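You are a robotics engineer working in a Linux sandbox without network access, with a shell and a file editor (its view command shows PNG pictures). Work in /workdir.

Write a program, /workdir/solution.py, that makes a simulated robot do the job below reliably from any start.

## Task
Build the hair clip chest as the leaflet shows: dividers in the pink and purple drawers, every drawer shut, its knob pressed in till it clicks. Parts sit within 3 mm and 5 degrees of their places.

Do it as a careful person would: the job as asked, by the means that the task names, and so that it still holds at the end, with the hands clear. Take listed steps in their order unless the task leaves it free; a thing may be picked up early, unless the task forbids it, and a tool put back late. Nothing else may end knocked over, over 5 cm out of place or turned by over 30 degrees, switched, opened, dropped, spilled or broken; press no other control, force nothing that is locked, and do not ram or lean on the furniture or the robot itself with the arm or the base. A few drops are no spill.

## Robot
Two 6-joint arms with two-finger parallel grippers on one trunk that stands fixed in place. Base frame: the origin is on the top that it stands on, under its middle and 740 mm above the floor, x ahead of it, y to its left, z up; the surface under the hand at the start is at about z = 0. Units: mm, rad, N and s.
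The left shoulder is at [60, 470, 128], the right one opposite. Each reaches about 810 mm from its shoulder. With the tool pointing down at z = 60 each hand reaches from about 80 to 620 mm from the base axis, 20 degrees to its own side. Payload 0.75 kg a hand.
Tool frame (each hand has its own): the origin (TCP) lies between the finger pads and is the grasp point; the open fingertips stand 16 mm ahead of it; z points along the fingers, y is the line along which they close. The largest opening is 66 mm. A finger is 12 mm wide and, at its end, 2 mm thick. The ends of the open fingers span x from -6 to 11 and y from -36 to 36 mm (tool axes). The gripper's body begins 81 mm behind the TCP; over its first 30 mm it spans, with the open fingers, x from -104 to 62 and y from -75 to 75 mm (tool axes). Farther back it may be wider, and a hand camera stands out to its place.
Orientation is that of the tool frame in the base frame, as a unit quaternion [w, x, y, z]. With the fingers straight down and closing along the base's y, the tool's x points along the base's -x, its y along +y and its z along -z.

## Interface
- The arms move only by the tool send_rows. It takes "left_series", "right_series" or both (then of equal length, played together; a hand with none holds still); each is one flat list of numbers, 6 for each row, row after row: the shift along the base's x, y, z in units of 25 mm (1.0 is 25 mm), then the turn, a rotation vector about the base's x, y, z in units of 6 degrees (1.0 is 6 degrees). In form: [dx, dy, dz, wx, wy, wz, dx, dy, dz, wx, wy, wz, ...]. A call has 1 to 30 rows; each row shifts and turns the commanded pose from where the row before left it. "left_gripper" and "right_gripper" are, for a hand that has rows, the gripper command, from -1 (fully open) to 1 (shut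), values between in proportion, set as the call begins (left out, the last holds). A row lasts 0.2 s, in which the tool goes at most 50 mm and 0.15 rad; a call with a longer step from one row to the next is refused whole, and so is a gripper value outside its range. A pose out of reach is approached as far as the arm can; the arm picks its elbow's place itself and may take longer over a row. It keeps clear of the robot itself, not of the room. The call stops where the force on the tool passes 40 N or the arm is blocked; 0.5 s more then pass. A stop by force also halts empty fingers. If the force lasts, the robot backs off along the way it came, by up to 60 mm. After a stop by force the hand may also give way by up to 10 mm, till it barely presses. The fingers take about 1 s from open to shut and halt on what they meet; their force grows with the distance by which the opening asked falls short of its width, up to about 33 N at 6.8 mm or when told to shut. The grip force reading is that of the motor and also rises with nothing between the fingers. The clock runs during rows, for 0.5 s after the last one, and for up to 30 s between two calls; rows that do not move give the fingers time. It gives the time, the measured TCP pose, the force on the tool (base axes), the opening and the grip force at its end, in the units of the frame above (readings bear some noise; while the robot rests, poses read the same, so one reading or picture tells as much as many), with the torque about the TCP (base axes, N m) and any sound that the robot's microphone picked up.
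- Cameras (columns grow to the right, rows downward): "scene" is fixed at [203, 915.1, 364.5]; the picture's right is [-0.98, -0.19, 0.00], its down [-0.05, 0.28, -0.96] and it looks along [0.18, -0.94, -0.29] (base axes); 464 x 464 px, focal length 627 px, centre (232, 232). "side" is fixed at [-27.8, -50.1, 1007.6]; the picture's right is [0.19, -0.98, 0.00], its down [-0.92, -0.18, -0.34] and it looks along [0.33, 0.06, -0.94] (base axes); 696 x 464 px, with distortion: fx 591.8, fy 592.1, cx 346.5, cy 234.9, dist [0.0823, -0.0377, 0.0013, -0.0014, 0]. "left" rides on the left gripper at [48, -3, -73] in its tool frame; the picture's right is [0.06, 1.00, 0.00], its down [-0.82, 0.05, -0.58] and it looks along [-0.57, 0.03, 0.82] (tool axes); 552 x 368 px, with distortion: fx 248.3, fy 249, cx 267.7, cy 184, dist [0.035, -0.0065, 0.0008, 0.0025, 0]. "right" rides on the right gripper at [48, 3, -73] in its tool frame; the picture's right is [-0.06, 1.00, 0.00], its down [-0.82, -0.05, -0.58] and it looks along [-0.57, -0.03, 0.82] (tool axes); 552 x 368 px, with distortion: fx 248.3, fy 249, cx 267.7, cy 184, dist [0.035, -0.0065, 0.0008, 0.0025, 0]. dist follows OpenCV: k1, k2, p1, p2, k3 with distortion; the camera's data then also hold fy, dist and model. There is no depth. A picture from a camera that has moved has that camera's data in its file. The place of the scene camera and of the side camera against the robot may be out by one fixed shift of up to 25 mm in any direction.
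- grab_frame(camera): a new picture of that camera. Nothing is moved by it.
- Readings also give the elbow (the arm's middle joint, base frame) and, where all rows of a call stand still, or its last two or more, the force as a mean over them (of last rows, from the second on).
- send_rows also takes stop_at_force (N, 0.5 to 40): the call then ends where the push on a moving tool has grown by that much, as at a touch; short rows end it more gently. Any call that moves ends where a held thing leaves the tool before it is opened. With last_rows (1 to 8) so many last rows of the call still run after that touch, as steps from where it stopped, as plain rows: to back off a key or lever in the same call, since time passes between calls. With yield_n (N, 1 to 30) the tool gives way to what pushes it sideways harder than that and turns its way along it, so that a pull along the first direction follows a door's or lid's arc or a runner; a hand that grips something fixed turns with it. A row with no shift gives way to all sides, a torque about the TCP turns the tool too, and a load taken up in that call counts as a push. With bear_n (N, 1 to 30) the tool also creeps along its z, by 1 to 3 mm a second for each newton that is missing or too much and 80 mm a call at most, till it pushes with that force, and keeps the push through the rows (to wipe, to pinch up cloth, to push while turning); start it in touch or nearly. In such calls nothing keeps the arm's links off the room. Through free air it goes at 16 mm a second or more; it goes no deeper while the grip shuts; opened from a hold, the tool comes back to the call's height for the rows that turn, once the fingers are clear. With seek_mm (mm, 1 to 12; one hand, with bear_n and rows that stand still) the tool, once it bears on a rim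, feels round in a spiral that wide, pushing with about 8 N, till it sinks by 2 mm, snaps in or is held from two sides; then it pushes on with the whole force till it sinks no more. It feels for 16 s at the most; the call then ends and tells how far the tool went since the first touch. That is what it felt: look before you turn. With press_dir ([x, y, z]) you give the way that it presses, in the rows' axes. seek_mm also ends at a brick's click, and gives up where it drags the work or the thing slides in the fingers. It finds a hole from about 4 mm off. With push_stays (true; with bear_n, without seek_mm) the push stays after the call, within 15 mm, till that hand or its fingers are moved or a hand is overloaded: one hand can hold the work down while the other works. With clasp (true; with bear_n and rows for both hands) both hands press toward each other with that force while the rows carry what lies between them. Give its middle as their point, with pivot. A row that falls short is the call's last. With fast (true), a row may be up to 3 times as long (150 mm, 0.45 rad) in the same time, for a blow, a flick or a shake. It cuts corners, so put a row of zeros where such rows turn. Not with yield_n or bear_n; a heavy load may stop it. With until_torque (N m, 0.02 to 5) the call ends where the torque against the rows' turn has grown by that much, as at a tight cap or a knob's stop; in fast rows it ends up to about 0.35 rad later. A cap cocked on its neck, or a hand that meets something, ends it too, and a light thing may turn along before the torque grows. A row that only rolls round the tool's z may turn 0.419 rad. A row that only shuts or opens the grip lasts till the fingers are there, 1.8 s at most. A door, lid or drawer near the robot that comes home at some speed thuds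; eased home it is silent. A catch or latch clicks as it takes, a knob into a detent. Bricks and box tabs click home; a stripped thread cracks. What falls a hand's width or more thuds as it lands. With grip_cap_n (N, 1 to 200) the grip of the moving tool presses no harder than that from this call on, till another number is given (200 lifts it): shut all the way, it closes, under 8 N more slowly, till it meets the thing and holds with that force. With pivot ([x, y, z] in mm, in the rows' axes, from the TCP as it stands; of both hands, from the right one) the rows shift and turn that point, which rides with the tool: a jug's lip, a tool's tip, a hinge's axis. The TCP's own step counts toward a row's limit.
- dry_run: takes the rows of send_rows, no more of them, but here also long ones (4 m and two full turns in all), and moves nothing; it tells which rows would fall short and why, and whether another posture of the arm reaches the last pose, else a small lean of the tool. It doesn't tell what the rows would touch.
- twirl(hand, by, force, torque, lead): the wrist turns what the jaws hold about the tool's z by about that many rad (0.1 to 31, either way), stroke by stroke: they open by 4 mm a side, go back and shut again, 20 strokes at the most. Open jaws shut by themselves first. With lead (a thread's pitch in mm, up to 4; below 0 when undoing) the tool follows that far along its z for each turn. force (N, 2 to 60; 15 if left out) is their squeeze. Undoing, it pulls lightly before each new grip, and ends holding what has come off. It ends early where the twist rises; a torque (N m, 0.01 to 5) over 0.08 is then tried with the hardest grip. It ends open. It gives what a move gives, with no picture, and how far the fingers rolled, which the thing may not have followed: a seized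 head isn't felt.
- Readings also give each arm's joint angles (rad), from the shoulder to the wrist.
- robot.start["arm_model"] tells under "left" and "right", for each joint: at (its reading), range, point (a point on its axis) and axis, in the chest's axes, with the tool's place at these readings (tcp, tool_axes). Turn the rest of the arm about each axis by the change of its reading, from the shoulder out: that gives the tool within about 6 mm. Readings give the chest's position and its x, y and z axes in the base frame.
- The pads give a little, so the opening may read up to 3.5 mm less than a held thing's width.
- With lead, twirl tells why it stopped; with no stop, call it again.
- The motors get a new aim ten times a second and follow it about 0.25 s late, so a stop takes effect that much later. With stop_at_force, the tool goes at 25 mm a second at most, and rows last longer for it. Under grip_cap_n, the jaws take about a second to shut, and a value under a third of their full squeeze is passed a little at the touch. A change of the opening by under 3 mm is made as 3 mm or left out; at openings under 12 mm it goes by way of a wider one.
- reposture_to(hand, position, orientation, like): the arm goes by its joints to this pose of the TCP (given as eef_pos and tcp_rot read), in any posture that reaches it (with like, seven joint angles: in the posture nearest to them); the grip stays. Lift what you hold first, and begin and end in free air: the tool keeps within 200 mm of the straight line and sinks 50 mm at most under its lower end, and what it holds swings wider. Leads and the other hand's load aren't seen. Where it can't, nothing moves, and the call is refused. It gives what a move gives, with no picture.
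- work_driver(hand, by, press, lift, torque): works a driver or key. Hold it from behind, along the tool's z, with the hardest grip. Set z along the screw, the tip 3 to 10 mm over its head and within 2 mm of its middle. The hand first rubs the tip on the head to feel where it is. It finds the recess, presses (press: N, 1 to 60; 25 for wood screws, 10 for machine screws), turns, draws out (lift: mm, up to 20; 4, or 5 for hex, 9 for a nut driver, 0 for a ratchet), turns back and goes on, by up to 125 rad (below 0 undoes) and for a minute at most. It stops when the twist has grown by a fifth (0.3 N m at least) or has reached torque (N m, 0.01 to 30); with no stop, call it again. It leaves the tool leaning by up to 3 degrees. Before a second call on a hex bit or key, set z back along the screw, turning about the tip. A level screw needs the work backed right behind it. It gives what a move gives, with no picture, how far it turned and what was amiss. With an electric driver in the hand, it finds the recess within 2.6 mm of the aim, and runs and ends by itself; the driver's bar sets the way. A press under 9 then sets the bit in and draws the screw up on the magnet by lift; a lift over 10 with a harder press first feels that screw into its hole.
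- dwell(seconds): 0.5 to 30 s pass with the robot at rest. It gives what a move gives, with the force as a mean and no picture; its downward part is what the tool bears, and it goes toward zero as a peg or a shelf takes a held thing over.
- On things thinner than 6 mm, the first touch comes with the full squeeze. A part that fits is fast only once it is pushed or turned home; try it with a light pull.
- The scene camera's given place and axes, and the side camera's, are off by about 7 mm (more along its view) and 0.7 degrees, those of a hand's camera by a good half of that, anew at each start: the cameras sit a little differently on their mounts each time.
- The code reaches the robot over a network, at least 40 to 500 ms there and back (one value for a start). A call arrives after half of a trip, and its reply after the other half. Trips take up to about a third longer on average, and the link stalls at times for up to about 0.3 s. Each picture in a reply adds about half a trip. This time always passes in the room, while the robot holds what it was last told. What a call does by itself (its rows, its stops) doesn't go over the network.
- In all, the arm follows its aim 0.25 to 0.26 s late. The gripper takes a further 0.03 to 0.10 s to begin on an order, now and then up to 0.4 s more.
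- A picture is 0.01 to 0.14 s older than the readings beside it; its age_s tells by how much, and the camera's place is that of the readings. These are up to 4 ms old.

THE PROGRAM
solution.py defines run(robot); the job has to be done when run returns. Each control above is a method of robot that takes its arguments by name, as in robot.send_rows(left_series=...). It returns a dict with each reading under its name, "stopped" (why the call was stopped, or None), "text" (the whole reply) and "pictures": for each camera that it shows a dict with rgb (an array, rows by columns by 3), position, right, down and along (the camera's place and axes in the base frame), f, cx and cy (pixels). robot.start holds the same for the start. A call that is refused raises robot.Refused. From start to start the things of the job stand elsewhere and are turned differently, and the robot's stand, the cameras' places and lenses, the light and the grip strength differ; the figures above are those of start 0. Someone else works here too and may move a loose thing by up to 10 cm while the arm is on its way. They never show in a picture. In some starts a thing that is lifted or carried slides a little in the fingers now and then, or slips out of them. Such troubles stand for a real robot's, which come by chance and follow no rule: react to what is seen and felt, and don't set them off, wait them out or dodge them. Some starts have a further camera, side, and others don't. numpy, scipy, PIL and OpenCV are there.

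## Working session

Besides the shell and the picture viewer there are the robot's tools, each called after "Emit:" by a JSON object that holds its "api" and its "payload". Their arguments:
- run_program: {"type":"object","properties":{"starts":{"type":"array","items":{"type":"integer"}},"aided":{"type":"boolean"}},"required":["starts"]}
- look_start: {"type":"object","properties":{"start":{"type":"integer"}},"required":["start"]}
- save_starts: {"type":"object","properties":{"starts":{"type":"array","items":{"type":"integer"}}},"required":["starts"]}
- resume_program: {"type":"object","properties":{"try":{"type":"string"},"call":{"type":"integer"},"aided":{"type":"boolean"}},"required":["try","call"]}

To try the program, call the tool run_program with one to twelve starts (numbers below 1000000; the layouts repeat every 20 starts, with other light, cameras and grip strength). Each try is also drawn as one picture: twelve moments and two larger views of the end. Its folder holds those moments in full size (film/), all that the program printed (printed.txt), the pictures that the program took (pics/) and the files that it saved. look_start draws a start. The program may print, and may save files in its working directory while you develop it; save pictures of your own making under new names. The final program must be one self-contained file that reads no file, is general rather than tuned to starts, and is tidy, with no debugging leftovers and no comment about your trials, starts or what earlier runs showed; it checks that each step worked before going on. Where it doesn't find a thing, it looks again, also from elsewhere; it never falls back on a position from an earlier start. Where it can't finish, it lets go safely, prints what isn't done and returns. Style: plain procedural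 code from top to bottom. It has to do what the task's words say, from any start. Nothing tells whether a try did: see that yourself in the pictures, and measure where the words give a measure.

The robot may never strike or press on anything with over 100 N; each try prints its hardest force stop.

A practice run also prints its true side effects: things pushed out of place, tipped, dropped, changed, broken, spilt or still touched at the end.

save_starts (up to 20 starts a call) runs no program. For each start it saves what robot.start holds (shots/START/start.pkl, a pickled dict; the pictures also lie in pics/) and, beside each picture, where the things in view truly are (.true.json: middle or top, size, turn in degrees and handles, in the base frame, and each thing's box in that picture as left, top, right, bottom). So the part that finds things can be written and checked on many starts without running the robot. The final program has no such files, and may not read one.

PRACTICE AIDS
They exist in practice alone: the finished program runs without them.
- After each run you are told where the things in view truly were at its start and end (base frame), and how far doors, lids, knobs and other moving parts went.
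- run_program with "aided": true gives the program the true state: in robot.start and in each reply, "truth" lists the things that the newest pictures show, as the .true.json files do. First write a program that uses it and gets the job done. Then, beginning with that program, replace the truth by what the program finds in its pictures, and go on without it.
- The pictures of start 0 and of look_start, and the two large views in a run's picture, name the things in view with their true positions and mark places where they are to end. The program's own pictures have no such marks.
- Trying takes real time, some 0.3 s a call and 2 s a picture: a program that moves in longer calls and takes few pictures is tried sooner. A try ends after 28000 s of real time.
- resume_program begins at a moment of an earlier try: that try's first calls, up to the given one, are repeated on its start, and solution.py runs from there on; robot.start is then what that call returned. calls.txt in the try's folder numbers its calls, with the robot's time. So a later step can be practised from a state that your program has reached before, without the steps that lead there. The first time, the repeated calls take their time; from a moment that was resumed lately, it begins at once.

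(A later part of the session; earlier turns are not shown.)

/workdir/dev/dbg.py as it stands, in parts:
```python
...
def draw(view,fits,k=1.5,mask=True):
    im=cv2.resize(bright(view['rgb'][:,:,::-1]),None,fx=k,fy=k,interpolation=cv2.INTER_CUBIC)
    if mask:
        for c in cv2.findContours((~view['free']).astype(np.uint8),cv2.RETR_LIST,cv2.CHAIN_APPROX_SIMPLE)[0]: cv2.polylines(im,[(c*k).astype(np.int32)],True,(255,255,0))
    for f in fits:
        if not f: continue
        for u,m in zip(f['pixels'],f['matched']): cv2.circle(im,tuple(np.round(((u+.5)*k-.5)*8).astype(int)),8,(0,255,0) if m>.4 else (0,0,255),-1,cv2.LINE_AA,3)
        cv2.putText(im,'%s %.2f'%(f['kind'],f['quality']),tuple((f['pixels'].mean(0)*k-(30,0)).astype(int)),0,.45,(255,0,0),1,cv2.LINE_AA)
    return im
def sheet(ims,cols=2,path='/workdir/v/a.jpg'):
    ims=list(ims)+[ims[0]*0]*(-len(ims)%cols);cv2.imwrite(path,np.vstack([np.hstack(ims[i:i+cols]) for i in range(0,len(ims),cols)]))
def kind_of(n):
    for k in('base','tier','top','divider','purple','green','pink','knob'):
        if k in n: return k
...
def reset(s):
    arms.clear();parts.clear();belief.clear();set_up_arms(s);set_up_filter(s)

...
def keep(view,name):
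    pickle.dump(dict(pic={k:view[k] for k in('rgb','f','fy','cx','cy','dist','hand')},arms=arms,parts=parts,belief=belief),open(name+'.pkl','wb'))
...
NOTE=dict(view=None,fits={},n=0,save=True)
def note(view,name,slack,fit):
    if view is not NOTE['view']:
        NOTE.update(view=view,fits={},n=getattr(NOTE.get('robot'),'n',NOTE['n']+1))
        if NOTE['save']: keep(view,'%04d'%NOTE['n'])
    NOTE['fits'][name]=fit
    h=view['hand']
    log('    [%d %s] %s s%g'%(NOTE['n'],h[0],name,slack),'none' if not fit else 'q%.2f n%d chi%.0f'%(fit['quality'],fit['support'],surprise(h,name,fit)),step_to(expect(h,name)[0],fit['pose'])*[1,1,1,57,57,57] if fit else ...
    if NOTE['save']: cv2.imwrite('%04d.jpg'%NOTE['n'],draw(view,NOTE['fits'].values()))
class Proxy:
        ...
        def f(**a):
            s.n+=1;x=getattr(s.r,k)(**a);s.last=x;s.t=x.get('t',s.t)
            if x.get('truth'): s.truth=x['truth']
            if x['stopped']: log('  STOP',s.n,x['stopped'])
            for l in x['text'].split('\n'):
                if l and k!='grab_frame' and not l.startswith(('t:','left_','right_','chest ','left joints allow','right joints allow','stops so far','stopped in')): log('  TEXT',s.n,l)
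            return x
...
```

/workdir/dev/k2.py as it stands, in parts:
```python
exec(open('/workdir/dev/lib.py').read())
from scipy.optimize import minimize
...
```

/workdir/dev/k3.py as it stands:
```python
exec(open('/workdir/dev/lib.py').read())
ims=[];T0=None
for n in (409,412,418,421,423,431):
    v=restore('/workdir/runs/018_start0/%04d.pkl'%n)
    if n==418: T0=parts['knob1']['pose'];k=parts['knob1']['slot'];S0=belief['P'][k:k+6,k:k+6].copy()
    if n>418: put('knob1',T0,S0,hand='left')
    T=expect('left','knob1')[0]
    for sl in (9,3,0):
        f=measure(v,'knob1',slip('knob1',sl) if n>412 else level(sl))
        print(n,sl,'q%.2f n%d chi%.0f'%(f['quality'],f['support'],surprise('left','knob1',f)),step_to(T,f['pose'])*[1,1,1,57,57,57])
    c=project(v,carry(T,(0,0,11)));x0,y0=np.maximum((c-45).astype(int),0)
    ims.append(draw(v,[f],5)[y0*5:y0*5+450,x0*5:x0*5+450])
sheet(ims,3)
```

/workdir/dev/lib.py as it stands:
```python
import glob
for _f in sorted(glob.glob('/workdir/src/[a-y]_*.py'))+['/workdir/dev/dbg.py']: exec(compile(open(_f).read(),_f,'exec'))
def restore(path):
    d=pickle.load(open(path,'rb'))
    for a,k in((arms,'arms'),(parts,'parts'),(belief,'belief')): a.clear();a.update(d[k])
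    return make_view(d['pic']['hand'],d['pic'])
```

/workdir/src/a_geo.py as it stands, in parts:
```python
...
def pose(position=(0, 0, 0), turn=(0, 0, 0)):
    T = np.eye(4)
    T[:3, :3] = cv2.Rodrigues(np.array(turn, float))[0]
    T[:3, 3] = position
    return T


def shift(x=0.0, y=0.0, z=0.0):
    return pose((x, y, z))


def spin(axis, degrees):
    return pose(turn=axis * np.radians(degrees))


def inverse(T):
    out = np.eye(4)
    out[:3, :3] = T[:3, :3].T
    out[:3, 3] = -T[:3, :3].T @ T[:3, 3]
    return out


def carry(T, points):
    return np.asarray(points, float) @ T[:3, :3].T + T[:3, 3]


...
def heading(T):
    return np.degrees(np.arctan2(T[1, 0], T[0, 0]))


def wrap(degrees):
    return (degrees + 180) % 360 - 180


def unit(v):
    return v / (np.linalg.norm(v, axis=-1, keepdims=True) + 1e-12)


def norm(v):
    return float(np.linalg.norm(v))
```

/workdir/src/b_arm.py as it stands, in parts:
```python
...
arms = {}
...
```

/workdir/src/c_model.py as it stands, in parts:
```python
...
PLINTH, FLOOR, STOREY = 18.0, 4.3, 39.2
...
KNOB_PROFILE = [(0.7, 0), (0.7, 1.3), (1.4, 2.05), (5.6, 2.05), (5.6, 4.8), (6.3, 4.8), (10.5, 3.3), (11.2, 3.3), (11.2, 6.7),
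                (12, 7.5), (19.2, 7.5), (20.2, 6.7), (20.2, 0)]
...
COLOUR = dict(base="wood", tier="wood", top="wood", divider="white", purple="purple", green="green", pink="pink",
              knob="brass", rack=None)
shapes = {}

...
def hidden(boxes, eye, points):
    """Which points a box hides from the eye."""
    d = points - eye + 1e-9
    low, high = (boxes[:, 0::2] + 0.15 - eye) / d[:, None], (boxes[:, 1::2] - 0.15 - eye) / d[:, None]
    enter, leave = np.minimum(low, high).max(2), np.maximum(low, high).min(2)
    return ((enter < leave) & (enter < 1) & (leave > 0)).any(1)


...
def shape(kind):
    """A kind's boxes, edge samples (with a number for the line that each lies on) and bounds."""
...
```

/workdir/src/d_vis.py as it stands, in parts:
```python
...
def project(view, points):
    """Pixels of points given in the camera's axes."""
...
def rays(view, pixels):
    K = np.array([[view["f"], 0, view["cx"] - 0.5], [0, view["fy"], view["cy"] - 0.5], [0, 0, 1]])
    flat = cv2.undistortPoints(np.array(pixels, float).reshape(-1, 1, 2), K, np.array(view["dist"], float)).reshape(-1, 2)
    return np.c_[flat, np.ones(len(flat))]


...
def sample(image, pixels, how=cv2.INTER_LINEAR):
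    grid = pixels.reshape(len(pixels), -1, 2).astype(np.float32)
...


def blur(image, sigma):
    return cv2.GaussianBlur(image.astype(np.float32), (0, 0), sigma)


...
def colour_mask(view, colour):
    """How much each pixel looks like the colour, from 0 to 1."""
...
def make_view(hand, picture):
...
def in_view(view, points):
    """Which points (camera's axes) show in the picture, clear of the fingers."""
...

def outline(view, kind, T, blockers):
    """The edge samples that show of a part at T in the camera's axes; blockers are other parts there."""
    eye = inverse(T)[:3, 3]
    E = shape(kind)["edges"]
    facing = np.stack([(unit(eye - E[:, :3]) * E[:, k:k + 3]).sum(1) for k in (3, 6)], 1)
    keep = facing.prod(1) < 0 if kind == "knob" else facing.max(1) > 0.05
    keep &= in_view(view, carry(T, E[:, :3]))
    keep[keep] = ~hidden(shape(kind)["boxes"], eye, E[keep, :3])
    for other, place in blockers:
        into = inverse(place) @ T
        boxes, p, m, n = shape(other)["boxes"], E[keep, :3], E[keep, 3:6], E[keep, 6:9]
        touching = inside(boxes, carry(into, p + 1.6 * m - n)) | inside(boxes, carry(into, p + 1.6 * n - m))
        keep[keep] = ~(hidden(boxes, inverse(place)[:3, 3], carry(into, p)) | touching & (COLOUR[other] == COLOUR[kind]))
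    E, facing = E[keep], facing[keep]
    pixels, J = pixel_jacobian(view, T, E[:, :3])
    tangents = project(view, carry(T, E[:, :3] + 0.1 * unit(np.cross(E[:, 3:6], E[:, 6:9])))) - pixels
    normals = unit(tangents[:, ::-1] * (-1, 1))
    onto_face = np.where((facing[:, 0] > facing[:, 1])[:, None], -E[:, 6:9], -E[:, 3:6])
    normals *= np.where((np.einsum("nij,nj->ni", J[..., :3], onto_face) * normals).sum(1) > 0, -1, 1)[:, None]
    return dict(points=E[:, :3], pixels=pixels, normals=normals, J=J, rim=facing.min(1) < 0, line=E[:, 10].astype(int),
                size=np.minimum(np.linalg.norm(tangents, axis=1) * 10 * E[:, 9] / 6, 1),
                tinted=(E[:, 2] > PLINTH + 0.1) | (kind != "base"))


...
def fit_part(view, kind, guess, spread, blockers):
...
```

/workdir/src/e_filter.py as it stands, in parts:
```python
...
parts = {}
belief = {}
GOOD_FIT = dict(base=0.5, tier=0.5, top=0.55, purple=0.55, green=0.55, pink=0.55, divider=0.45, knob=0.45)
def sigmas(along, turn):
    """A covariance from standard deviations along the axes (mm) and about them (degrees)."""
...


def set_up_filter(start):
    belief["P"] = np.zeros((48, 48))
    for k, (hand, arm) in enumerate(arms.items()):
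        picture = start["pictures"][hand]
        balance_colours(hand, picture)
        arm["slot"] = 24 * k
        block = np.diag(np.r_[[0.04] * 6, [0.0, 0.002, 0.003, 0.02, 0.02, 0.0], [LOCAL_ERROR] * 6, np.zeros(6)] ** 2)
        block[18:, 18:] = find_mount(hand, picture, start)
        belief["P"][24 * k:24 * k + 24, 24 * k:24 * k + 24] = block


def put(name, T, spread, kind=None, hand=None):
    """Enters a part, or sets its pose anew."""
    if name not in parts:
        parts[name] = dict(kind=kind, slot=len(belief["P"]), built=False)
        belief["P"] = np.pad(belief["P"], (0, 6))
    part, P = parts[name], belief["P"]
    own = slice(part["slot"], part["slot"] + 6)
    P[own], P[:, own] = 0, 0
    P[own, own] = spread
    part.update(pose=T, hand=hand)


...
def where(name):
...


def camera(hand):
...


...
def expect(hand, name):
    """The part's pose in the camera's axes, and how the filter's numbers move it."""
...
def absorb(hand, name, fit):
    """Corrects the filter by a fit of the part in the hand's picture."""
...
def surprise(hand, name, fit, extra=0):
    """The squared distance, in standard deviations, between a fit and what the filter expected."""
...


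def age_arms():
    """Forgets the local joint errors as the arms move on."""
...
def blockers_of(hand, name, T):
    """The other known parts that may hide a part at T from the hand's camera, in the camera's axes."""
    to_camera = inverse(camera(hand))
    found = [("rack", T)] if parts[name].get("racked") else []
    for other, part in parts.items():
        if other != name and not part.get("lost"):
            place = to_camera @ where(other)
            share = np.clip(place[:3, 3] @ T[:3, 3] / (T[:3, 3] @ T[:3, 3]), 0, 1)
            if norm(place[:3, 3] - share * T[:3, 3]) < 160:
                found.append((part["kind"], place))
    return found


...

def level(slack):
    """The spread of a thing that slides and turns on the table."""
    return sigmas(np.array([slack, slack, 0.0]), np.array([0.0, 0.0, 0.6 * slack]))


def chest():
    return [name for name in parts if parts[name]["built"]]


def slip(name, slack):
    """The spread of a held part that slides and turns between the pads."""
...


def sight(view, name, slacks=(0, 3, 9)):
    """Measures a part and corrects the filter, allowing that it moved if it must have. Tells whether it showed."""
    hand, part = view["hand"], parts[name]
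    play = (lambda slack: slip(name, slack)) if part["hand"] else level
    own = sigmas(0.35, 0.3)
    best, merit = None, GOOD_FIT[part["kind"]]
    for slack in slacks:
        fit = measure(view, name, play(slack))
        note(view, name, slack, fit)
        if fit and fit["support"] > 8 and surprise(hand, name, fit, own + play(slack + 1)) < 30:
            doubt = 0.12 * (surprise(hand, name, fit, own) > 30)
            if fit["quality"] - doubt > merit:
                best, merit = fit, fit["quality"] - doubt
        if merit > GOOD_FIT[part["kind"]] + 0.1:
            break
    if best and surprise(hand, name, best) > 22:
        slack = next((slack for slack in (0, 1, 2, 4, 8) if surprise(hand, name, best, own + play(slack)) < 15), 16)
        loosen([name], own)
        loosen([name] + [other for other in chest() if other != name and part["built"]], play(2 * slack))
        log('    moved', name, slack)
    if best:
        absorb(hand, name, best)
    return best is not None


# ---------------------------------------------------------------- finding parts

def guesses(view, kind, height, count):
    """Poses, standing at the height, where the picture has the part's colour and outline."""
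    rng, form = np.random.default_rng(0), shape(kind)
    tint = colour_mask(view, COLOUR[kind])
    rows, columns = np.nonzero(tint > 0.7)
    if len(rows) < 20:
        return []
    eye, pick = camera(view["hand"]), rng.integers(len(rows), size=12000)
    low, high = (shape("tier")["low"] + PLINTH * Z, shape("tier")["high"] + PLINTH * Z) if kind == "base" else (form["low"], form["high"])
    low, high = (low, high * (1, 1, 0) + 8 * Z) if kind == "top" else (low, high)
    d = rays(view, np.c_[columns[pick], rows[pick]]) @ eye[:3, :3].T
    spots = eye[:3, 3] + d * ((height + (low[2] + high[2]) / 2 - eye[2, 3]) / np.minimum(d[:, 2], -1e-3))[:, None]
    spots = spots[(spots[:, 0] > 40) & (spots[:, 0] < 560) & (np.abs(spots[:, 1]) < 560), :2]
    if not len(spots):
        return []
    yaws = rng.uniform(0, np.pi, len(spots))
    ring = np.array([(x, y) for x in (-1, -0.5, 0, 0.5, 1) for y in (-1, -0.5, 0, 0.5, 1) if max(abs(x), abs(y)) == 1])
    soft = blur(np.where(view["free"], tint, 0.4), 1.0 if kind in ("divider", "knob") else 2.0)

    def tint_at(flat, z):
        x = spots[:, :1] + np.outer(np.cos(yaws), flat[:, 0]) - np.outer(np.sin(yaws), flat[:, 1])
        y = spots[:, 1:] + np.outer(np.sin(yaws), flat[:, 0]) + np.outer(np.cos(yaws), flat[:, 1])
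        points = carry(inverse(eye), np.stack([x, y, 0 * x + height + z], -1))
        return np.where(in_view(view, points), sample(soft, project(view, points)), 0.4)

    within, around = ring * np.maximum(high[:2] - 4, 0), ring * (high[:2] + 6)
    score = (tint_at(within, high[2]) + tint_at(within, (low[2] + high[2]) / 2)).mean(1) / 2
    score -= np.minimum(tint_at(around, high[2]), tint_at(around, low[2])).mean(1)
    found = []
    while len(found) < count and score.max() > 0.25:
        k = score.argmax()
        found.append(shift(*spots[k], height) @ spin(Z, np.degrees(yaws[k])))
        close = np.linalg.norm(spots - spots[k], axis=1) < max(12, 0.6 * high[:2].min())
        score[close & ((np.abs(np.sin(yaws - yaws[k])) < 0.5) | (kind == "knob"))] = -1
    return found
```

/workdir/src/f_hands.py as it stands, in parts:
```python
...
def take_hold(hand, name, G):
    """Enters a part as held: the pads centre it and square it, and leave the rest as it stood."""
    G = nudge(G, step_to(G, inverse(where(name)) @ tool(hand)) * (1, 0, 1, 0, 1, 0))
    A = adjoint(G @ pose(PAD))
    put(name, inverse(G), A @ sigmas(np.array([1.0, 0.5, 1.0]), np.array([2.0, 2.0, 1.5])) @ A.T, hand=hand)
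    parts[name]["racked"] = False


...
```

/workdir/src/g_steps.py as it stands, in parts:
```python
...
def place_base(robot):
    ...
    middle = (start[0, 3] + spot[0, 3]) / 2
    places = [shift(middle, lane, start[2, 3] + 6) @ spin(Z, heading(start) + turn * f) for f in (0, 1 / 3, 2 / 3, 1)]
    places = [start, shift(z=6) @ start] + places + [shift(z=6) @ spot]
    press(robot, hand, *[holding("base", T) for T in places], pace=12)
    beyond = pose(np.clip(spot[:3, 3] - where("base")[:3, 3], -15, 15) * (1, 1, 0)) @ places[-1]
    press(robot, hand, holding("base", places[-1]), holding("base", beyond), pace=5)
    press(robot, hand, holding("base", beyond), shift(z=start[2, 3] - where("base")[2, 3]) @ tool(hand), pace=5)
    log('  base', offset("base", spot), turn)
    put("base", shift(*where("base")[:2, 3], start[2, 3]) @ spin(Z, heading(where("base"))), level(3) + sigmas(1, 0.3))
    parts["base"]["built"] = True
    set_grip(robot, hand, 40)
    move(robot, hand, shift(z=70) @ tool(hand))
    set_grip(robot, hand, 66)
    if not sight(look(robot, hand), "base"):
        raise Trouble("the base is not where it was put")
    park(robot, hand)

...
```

```bash
cd /workdir && python3 - <<'EOF'
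p='src/e_filter.py';s=open(p).read()
a=s.index('def level(slack)');b=s.index('def chest()')
s=s[:a]+'''def upright(T, spread):
    """A spread given in the base's axes, in those of T."""
    A = np.kron(np.eye(2), T[:3, :3].T)
    return A @ spread @ A.T


def level(name, slack):
    """The spread of a part that slides and turns on the table."""
    return upright(where(name), sigmas(np.array([slack, slack, 0.0]), np.array([0.0, 0.0, 0.6 * slack])))


'''+s[b:]
s=s.replace('''    play = (lambda slack: slip(name, slack)) if part["hand"] else level
''','''    play = slip if part["hand"] else level
''').replace('play(slack)','play(name, slack)').replace('play(slack + 1)','play(name, slack + 1)').replace('play(2 * slack)','play(name, 2 * slack)')
s=s.replace('''def put(name, T, spread, kind=None, hand=None):
    """Enters a part, or sets its pose anew."""
    if name not in parts:
        parts[name] = dict(kind=kind, slot=len(belief["P"]), built=False)
        belief["P"] = np.pad(belief["P"], (0, 6))
''','''def put(name, T, spread, hand=None):
    """Sets a part's pose anew."""
''').replace('part.update(pose=T, hand=hand)','part.update(pose=T, hand=hand, lost=False)')
s=s.replace('''    belief["P"] = np.zeros((48, 48))
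''','''    for kind, count in COUNTS.items():
        for k in range(count):
            name = kind if count == 1 else "%s %d" % (kind, k + 1)
            parts[name] = dict(kind=kind, slot=48 + 6 * len(parts), pose=np.eye(4), hand=None, lost=True, racked=False, built=False)
    belief["P"] = np.zeros((48 + 6 * len(parts),) * 2)
''').replace('parts[name].get("racked")','parts[name]["racked"]').replace('part.get("lost")','part["lost"]')
a=s.index('# ---------------------------------------------------------------- finding parts')
s=s[:a]+'''# ---------------------------------------------------------------- finding parts

def known():
    return [name for name, part in parts.items() if not part["lost"] and not part["hand"]]


def bounds(kind, T):
    """The least and the greatest corner of the box round a part at T."""
    form = shape(kind)
    middle, half = carry(T, (form["low"] + form["high"]) / 2), np.abs(T[:3, :3]) @ (form["high"] - form["low"]) / 2
    return middle - half, middle + half


def taken(point):
    """Whether a known part stands at the point."""
    for name in known():
        form, p = shape(parts[name]["kind"]), carry(inverse(where(name)), point)
        if (p > form["low"] - 5).all() and (p < form["high"] + 5).all():
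            return True
    return False


def guesses(view, kind, rest, count):
    """Poses, from the rest pose shifted and turned on the table, where the picture has the part's colour and outline."""
    rng = np.random.default_rng(0)
    tint = colour_mask(view, COLOUR[kind])
    rows, columns = np.nonzero(tint > 0.7)
    if len(rows) < 12:
        return []
    low, high = bounds("tier", shift(z=PLINTH) @ rest) if kind == "base" else bounds(kind, rest)
    high[2] -= dict(base=0, top=28).get(kind, 0)
    eye, pick = camera(view["hand"]), rng.integers(len(rows), size=15000)
    d = rays(view, np.c_[columns[pick], rows[pick]]) @ eye[:3, :3].T
    spots = eye[:3, 3] + d * (((low[2] + high[2]) / 2 - eye[2, 3]) / np.minimum(d[:, 2], -1e-3))[:, None]
    spots = spots[(spots[:, 0] > 70) & (spots[:, 0] < 545) & (np.abs(spots[:, 1]) < 600)]
    if not len(spots):
        return []
    yaws = rng.uniform(0, np.pi, len(spots))
    ring = np.array([(x, y) for x in (-1, -0.5, 0, 0.5, 1) for y in (-1, -0.5, 0, 0.5, 1) if max(abs(x), abs(y)) == 1])
    soft = blur(np.where(view["free"], tint, 0.4), 1.0 if kind in ("divider", "knob") else 2.0)

    def tint_at(flat, z):
        x = spots[:, :1] + np.outer(np.cos(yaws), flat[:, 0]) - np.outer(np.sin(yaws), flat[:, 1])
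        y = spots[:, 1:2] + np.outer(np.sin(yaws), flat[:, 0]) + np.outer(np.cos(yaws), flat[:, 1])
        points = carry(inverse(eye), np.stack([x, y, 0 * x + z], -1))
        return np.where(in_view(view, points), sample(soft, project(view, points)), 0.4)

    half = (high - low)[:2] / 2
    within, around = ring * np.maximum(half - 4, 0), ring * (half + 6)
    score = (tint_at(within, high[2] - 2) + tint_at(within, (low[2] + high[2]) / 2)).mean(1) / 2
    score -= np.minimum(tint_at(around, high[2]), tint_at(around, low[2])).mean(1)
    found = []
    while len(found) < count and score.max() > 0.25:
        k = score.argmax()
        if not taken(spots[k]):
            found += [pose(spots[k]) @ spin(Z, np.degrees(yaws[k]) + flip) @ pose(-(low + high) / 2) @ rest
                      for flip in (0, 180)[:1 + lopsided(kind, rest)]]
        close = np.linalg.norm(spots - spots[k], axis=1) < max(12, 0.6 * half.min())
        score[close & ((np.abs(np.sin(yaws - yaws[k])) < 0.5) | (kind == "knob" and rest[2, 2] > 0.9))] = -1
    return found


def lopsided(kind, T):
    """Whether a part at T looks different after half a turn on the table."""
    return kind not in ("top", "divider", "knob") or T[2, 2] < 0.9


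def merit_of(fit):
    """The edges that a fit explains, less those that it misses."""
    return fit["support"] * (1 - 0.8 * (1 / fit["quality"] - 1)) if fit and fit["quality"] > 0.1 else -np.inf


def try_guess(view, name, T):
    """Fits a lost part near the guess T, which holds in the picture but leaves the distance and the tilt open."""
    put(name, T, np.zeros((6, 6)))
    parts[name].update(lost=True, racked=parts[name]["kind"] in ("divider", "knob") and T[2, 2] > 0.9)
    seen, G = expect(view["hand"], name)
    doubt = np.diag(upright(inverse(T), G @ belief["P"] @ G.T))
    ray = np.r_[(T[:3, 3] - camera(view["hand"])[:3, 3]), 0, 0, 0]
    spread = sigmas(np.array([3, 3, 1]), np.array([0, 0, 8])) + np.diag(np.r_[0, 0, 0, doubt[3:5] + 2e-5, 0])
    spread += np.outer(ray, ray) * (doubt[2] + 4) / ray[2] ** 2
    return fit_part(view, parts[name]["kind"], seen, upright(T, spread), blockers_of(view["hand"], name, seen))


def discover(view, kinds):
    """Enters the lost parts of these kinds, which share a colour, that the picture shows well."""
    tries = []
    for kind in kinds:
        missing = [name for name in parts if parts[name]["kind"] == kind and parts[name]["lost"]]
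        for rest in RESTS[kind] if missing else []:
            for T in guesses(view, kind, rest, 2 * len(missing) + 4):
                fit = try_guess(view, missing[0], T)
                edges = carry(fit["pose"], shape(kind)["edges"][:, :3]) if fit else None
                if fit and fit["quality"] > GOOD_FIT[kind] + 0.08 and in_view(view, edges).mean() > 0.7:
                    tries.append((merit_of(fit), kind, T, fit, parts[missing[0]]["racked"]))
    for merit, kind, T, fit, racked in sorted(tries, key=lambda entry: -entry[0]):
        missing = [name for name in parts if parts[name]["kind"] == kind and parts[name]["lost"]]
        if missing and merit > 2 and not taken(np.mean(bounds(kind, camera(view["hand"]) @ fit["pose"]), axis=0)):
            put(missing[0], T, upright(T, sigmas(np.array([40, 40, 0.5 if kind == "base" else 1.5]), np.array([0.2, 0.2, 30]))))
            parts[missing[0]].update(racked=racked, lost=surprise(view["hand"], missing[0], fit) > 30)
            note(view, missing[0], -1, fit)
            if not parts[missing[0]]["lost"]:
                absorb(view["hand"], missing[0], fit)


def take_stock(view):
    """Measures the known large parts that a picture shows, and looks in it for the lost parts."""
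    for name in known():
        points = carry(expect(view["hand"], name)[0], shape(parts[name]["kind"])["edges"][:, :3])
        if parts[name]["kind"] not in ("divider", "knob") and in_view(view, points).mean() > 0.7:
            sight(view, name, (0,))
    for kinds in (["purple"], ["green"], ["pink"], ["base", "tier", "top"], ["divider"], ["knob"]):
        discover(view, kinds)
'''
open(p,'w').write(s)
p='src/c_model.py';s=open(p).read()
s=s.replace('shapes = {}','''COUNTS = dict(base=1, tier=2, top=1, purple=2, green=2, pink=2, divider=4, knob=6)
# How each kind may rest: on the table, on a tray, in a rack, or lying.
RESTS = dict(base=[shift()], tier=[shift(z=4)], top=[shift(z=4)], purple=[shift(z=4)], green=[shift(z=4)], pink=[shift(z=4)],
             divider=[shift(z=5)], knob=[shift(z=6), shift(z=11) @ spin(Y, -90)])
shapes = {}''')
open(p,'w').write(s)
p='src/g_steps.py';s=open(p).read()
s=s.replace('level(3) + sigmas(1, 0.3)','sigmas(np.array([3, 3, 1]), np.array([0.3, 0.3, 2]))')
open(p,'w').write(s)
p='dev/dbg.py';s=open(p).read()
s=s.replace("'%s %.2f'%(f['kind'],f['quality'])","'%s %.2f'%(f['kind'][:3],f['quality'])")
open(p,'w').write(s)
EOF
cat > dev/s2.py <<'EOF'
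exec(open('/workdir/dev/lib.py').read())
import os;os.chdir('/tmp')
def report(truth):
    msg='';used=set()
    for n in parts:
        if parts[n]['lost']: msg+=' LOST:'+n;continue
        k=parts[n]['kind'];T=where(n);c=np.mean(bounds(k,T),0)
        ts=[t for t in truth if kind_of(t['name'])==k]
        t=min(ts,key=lambda t:norm(c[:2]-t['centre'][:2]))
        d=c-t['centre'];dy=wrap(heading(T)-t['yaw'])
        if k in('top','divider'): dy=wrap(2*dy)/2
        if k=='knob': dy=0 if (T[2,2]>.9)==(t['centre'][2]>14) else 99
        if norm(d)>12 or abs(dy)>6: msg+=' BAD:%s%s/%.0f'%(n,c.round(),dy)
    return msg
for st in sys.argv[1:]:
    s,out=pickle.load(open(glob.glob('/workdir/runs/026_start%s/survey.pk'%st)[0],'rb'))
    reset(s);ims=[];truth={};t0=time.time()
    for h,qs,pic,tr in out:
        for k in qs: arms[k]['q'],arms[k]['width']=qs[k]
        age_arms();v=make_view(h,pic);NOTE['save']=False;NOTE['fits']={}
        take_stock(v);ims.append(draw(v,NOTE['fits'].values(),1.25))
        for t in tr: truth[t['name'],tuple(t['centre'])]=t
    print(st,'%.0fs'%(time.time()-t0),report(list(truth.values())))
    sheet([ims[i] for i in (0,5,1,4,2,3)],2,'/workdir/v/s%s.jpg'%st)
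EOF
python3 dev/s2.py 3 9 10 11 14 17
```

```text
3 10s  BAD:base[408.  35.  28.]/2 BAD:tier 1[296. 381.  24.]/1 BAD:purple 1[ 325. -131.   19.]/2 BAD:purple 2[ 440. -223.   20.]/2 BAD:green 1[ 316. -307.   24.]/2 BAD:green 2[ 445. -137.   19.]/2 BAD:pink 1[ 436. -313.   24.]/2 BAD:pink 2[ 320. -217.   21.]/2 BAD:divider 1[227. 287.  19.]/-89 BAD:divider 3[225. 206.  19.]/-89 BAD:knob 1[268. 184.  16.]/0 BAD:knob 2[306. 185.  16.]/0 BAD:knob 3[261. 268.  15.]/0 BAD:knob 4[298. 268.  16.]/0 BAD:knob 5[299. 228.  16.]/0 BAD:knob 6[273. 206.  11.]/99
9 10s  BAD:divider 1[292. 156.  19.]/-0 BAD:divider 3[517. 142.  19.]/-90 BAD:divider 4[517. 110.  19.]/89 BAD:knob 1[279. 192.  16.]/99 BAD:knob 2[318. 233.  16.]/99 BAD:knob 3[302. 326.  11.]/0 BAD:knob 4[325. 274.  16.]/99 BAD:knob 5[324. 193.  16.]/99 LOST:knob 6
10 11s  BAD:divider 1[338. -12.  19.]/14 BAD:divider 2[234. 267.  19.]/-88 BAD:divider 3[235. 233.  19.]/-89 BAD:divider 4[522.  13.  19.]/-88 BAD:knob 2[312. 174.  15.]/0 BAD:knob 3[313. 134.  16.]/0 BAD:knob 4[276.  93.  16.]/0 BAD:knob 6[313.  91.  15.]/0
11 11s  BAD:purple 2[ 260. -185.   20.]/-179 BAD:divider 2[323. 156.  19.]/1 BAD:divider 3[266. 155.  19.]/1 BAD:divider 4[327. 414.  19.]/-90 BAD:knob 1[264. 191.  15.]/0 BAD:knob 2[225. 190.  16.]/0 BAD:knob 3[263. 232.  15.]/0 BAD:knob 5[261. 274.  16.]/0
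14 12s  BAD:divider 1[232. 257.  19.]/-89 BAD:divider 4[316.  65.  19.]/-0 BAD:knob 1[272. 141.  16.]/0 BAD:knob 2[310. 141.  16.]/0 BAD:knob 3[312. 182.  16.]/0 BAD:knob 4[312. 223.  16.]/0
17 10s  BAD:base[414. -81.  29.]/-1 BAD:top[462. 138.  23.]/1 BAD:divider 1[271. 209.  19.]/1 BAD:divider 2[336. 148.  19.]/-89 BAD:divider 3[241. 165.  19.]/-89 BAD:divider 4[241. 199.  19.]/-89 BAD:knob 2[320. 177.  15.]/0 BAD:knob 3[285.  95.  11.]/99 BAD:knob 4[290. 166.  16.]/0 BAD:knob 5[328. 124.  16.]/0 BAD:knob 6[290. 125.  15.]/0
```

View /workdir/v/s3.jpg

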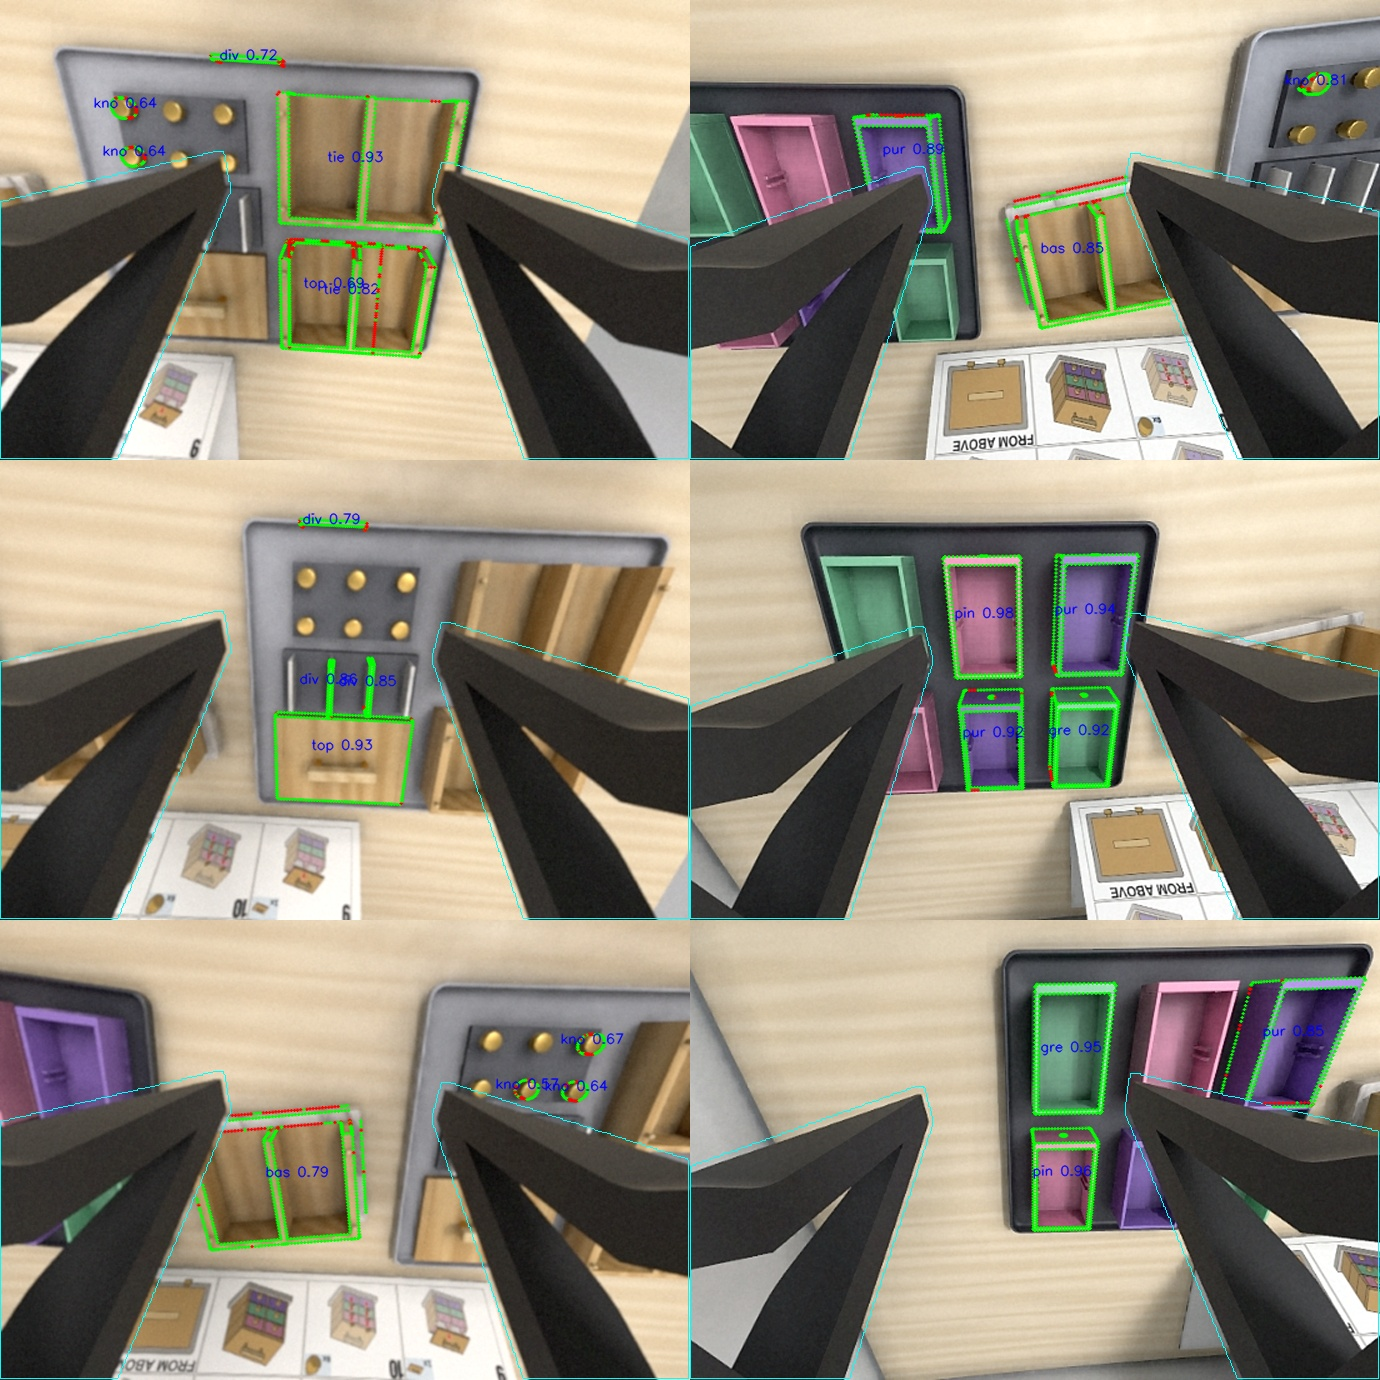

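```bash
cd /workdir && cat > dev/s3.py <<'EOF'
exec(open('/workdir/dev/lib.py').read())
import os;os.chdir('/tmp')
ims=[]
for st in sys.argv[2:]:
    s,out=pickle.load(open(glob.glob('/workdir/runs/026_start%s/survey.pk'%st)[0],'rb'))
    reset(s);kind=sys.argv[1]
    for h,qs,pic,tr in out[:2]:
        for k in qs: arms[k]['q'],arms[k]['width']=qs[k]
        age_arms();v=make_view(h,pic);NOTE['save']=False
        discover(v,['base','tier','top'])
    F=[]
    for rest in RESTS[kind]:
        for T in guesses(v,kind,rest,8):
            f=try_guess(v,kind+' 1',T);F.append(f)
            print(st,np.mean(bounds(kind,T),0).round(),'%.0f'%heading(T),f and 'q%.2f n%.1f'%(f['quality'],f['support']),end=' | ')
        print()
    m=cv2.cvtColor((255*colour_mask(v,COLOUR[kind])).astype(np.uint8),cv2.COLOR_GRAY2BGR)
    ims+=[draw(v,[],2.5)[:700,400:1050],cv2.resize(m,None,fx=2.5,fy=2.5)[:700,400:1050]]
sheet(ims)
EOF
python3 dev/s3.py knob 9; cp v/a.jpg v/b.jpg; python3 dev/s3.py divider 10; python3 -c "
import cv2,numpy as np
cv2.imwrite('/workdir/v/a.jpg',np.vstack([cv2.imread('/workdir/v/b.jpg')[:400],cv2.imread('/workdir/v/a.jpg')[:560]]))"
```

```text
9 [316. 189.  16.] 56 q0.41 n3.2 | 9 [277. 191.  16.] 38 q0.43 n3.6 | 9 [317. 230.  16.] 148 q0.48 n3.8 | 9 [319. 270.  16.] 164 q0.53 n4.3 | 9 [294. 315.  16.] 125 q0.50 n4.4 | 9 [323. 308.  16.] 92 q0.47 n2.8 | 
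9 [318. 230.  11.] 18 q0.39 n4.3 | 9 [318. 230.  11.] -162 q0.42 n4.2 | 9 [317. 189.  11.] 132 q0.35 n3.4 | 9 [317. 189.  11.] -48 q0.36 n4.0 | 9 [318. 230.  11.] 50 q0.42 n4.7 | 9 [318. 230.  11.] -130 q0.46 n4.6 | 9 [317. 189.  11.] 101 q0.41 n3.9 | 9 [317. 189.  11.] -79 q0.35 n3.9 | 
10 [352. 526.  19.] 1 q0.11 n2.3 | 10 [353.  -5.  19.] 16 q0.58 n16.4 | 10 [337. 525.  19.] 174 q0.08 n1.9 | 10 [328. -13.  19.] 10 q0.65 n17.6 | 10 [367. 184.  19.] 0 q0.95 n17.3 | 10 [235. 242.  19.] 87 q0.55 n11.7 | 10 [235. 208.  19.] 89 q0.55 n11.9 | 10 [235. 255.  19.] 91 q0.54 n12.0 | 
```

View /workdir/v/a.jpg

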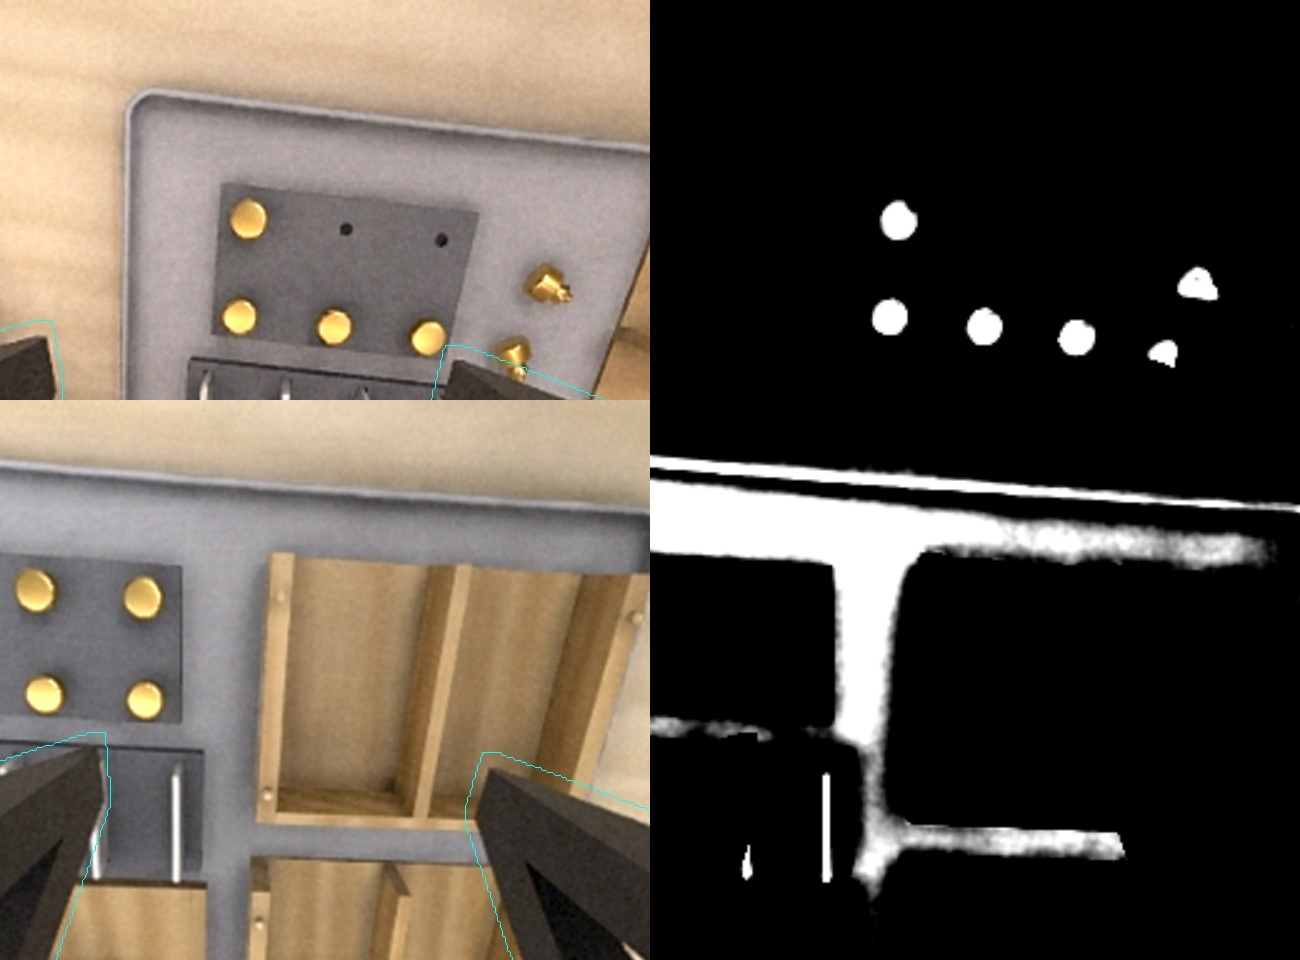

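```bash
cd /workdir && python3 - <<'EOF'
p='src/d_vis.py';s=open(p).read()
s=s.replace('''def outline(view, kind, T, blockers):''','''def skims_knob(eye, E):
    """Which edge samples of a knob lie on its silhouette: a ray just outside them misses the knob."""
    ray, normal = unit(E[:, :3] - eye), E[:, 3:6] + E[:, 6:9]
    outside = E[:, :3] + 0.3 * unit(normal - ray * (normal * ray).sum(1, keepdims=True))
    along = outside[:, None] + ray[:, None] * np.arange(-22, 22, 0.5)[:, None]
    return (np.hypot(along[..., 0], along[..., 1]) > np.interp(along[..., 2], *np.transpose(KNOB_PROFILE))).all(1)


def outline(view, kind, T, blockers):''')
s=s.replace('''    keep[keep] = ~hidden(shape(kind)["boxes"], eye, E[keep, :3])
''','''    keep[keep] = skims_knob(eye, E[keep]) if kind == "knob" else ~hidden(shape(kind)["boxes"], eye, E[keep, :3])
''')
open(p,'w').write(s)
p='src/e_filter.py';s=open(p).read()
s=s.replace('''    score -= np.minimum(tint_at(around, high[2]), tint_at(around, low[2])).mean(1)
''','''    beside = np.minimum(tint_at(around, high[2]), tint_at(around, low[2]))
    score -= beside.max(1) if kind == "divider" else beside.mean(1)
''')
s=s.replace('fit["quality"] > GOOD_FIT[kind] + 0.08','fit["quality"] > 0.62')
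open(p,'w').write(s)
p='dev/s2.py';s=open(p).read()
s=s.replace("        d=c-t['centre']","        ts+=[dict(centre=[x,y,16],yaw=0) for t0 in ts[:0] for x,y in []]\n        d=c-t['centre']").replace("norm(d)>12","norm(d)>(22 if k!='knob' else 999)").replace("(t['centre'][2]>14)","(t['centre'][2]>14 or norm(d)>20)")
open(p,'w').write(s)
EOF
python3 dev/s3.py knob 9;python3 dev/s3.py divider 10;python3 dev/k3.py | grep " 0 q"; python3 dev/s2.py 3 9 10 11 14 17
```

```text
9 [316. 189.  16.] 56 q0.41 n3.2 | 9 [277. 191.  16.] 38 q0.43 n3.6 | 9 [317. 230.  16.] 148 q0.48 n3.8 | 9 [319. 270.  16.] 164 q0.53 n4.3 | 9 [294. 315.  16.] 125 q0.50 n4.4 | 9 [323. 308.  16.] 92 q0.47 n2.8 | 
9 [318. 230.  11.] 18 q0.39 n3.5 | 9 [318. 230.  11.] -162 q0.42 n3.7 | 9 [317. 189.  11.] 132 q0.44 n4.0 | 9 [317. 189.  11.] -48 q0.40 n3.7 | 9 [318. 230.  11.] 50 q0.43 n3.8 | 9 [318. 230.  11.] -130 q0.47 n4.4 | 9 [317. 189.  11.] 101 q0.40 n3.8 | 9 [317. 189.  11.] -79 q0.41 n3.9 | 
10 [352. 526.  19.] 1 q0.11 n2.3 | 10 [337. 525.  19.] 174 q0.08 n1.9 | 10 [367. 184.  19.] 0 q0.95 n17.3 | 10 [347.  -7.  19.] 2 q0.67 n17.6 | 10 [329. -11.  19.] 2 q0.62 n14.5 | 10 [316. -13.  19.] 13 q0.66 n12.9 | 10 [235. 275.  19.] 92 q0.55 n12.2 | 10 [322. 525.  19.] 9 q0.42 n4.9 | 
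3 16s  BAD:purple 2[ 441. -223.   20.]/2 BAD:divider 1[226. 378.  19.]/-89 BAD:divider 2[230. 222.  19.]/-89 BAD:divider 3[225. 424.  19.]/-89 BAD:divider 4[227. 336.  19.]/-89 BAD:knob 3[262. 271.  11.]/99 BAD:knob 5[310. 249.  11.]/99 BAD:knob 6[273. 205.  11.]/99
9 16s  BAD:divider 2[270. 154.  19.]/-0 BAD:divider 4[517. 178.  19.]/-90 BAD:knob 5[325. 197.  11.]/99 LOST:knob 6
10 19s  BAD:divider 1[289. 206.  19.]/1 BAD:divider 2[293. 374.  19.]/1 LOST:knob 5 LOST:knob 6
11 17s  BAD:purple 2[ 260. -185.   20.]/-179 LOST:divider 3 LOST:divider 4 LOST:knob 5 LOST:knob 6
14 13s  BAD:divider 1[232. 318.  19.]/-89 BAD:divider 3[232. 255.  19.]/-89
17 13s  BAD:divider 1[294. 209.  19.]/1 BAD:divider 4[240. 202.  19.]/-90 BAD:knob 1[282. 174.  11.]/99 LOST:knob 6Traceback (most recent call last):
  File "/workdir/dev/k3.py", line 9, in <module>
    f=measure(v,'knob1',slip('knob1',sl) if n>412 else level(sl))
                                                       ~~~~~^^^^
TypeError: level() missing 1 required positional argument: 'slack'
```

```bash
cd /workdir && cat > dev/s4.py <<'EOF'
exec(open('/workdir/dev/lib.py').read())
s,out=pickle.load(open('/workdir/runs/026_start9/survey.pk','rb'))
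reset(s);kind='knob'
for h,qs,pic,tr in out[:2]:
    for k in qs: arms[k]['q'],arms[k]['width']=qs[k]
    age_arms();v=make_view(h,pic);NOTE['save']=False
    discover(v,['base','tier','top'])
F=[try_guess(v,'knob 1',T) for T in guesses(v,kind,RESTS[kind][0],8)]
print([f['matched'].round(1) for f in F[:1]])
cv2.imwrite('/workdir/v/a.jpg',draw(v,F,8)[560:1250,1900:3150])
EOF
(cd /tmp; python3 /workdir/dev/s4.py)
```

```text
[array([0.1, 0.1, 0. , 0. , 0. , 0. , 0. , 0. , 0. , 0. , 0. , 0. , 0. , 0. , 0. , 0. , 0.5, 0.5, 0.5, 0. , 0.7, 0.7, 0. , 0. , 0. , 0. , 0. , 0. , 0. , 0. , 0.1, 0.1, 0.1, 0.1, 0.3, 0.5, 0.8, 1. ,
       1. , 1. , 1. , 1. , 1. , 1. , 1. , 0.9, 0.7, 0.6, 0.4, 0.2])]
```

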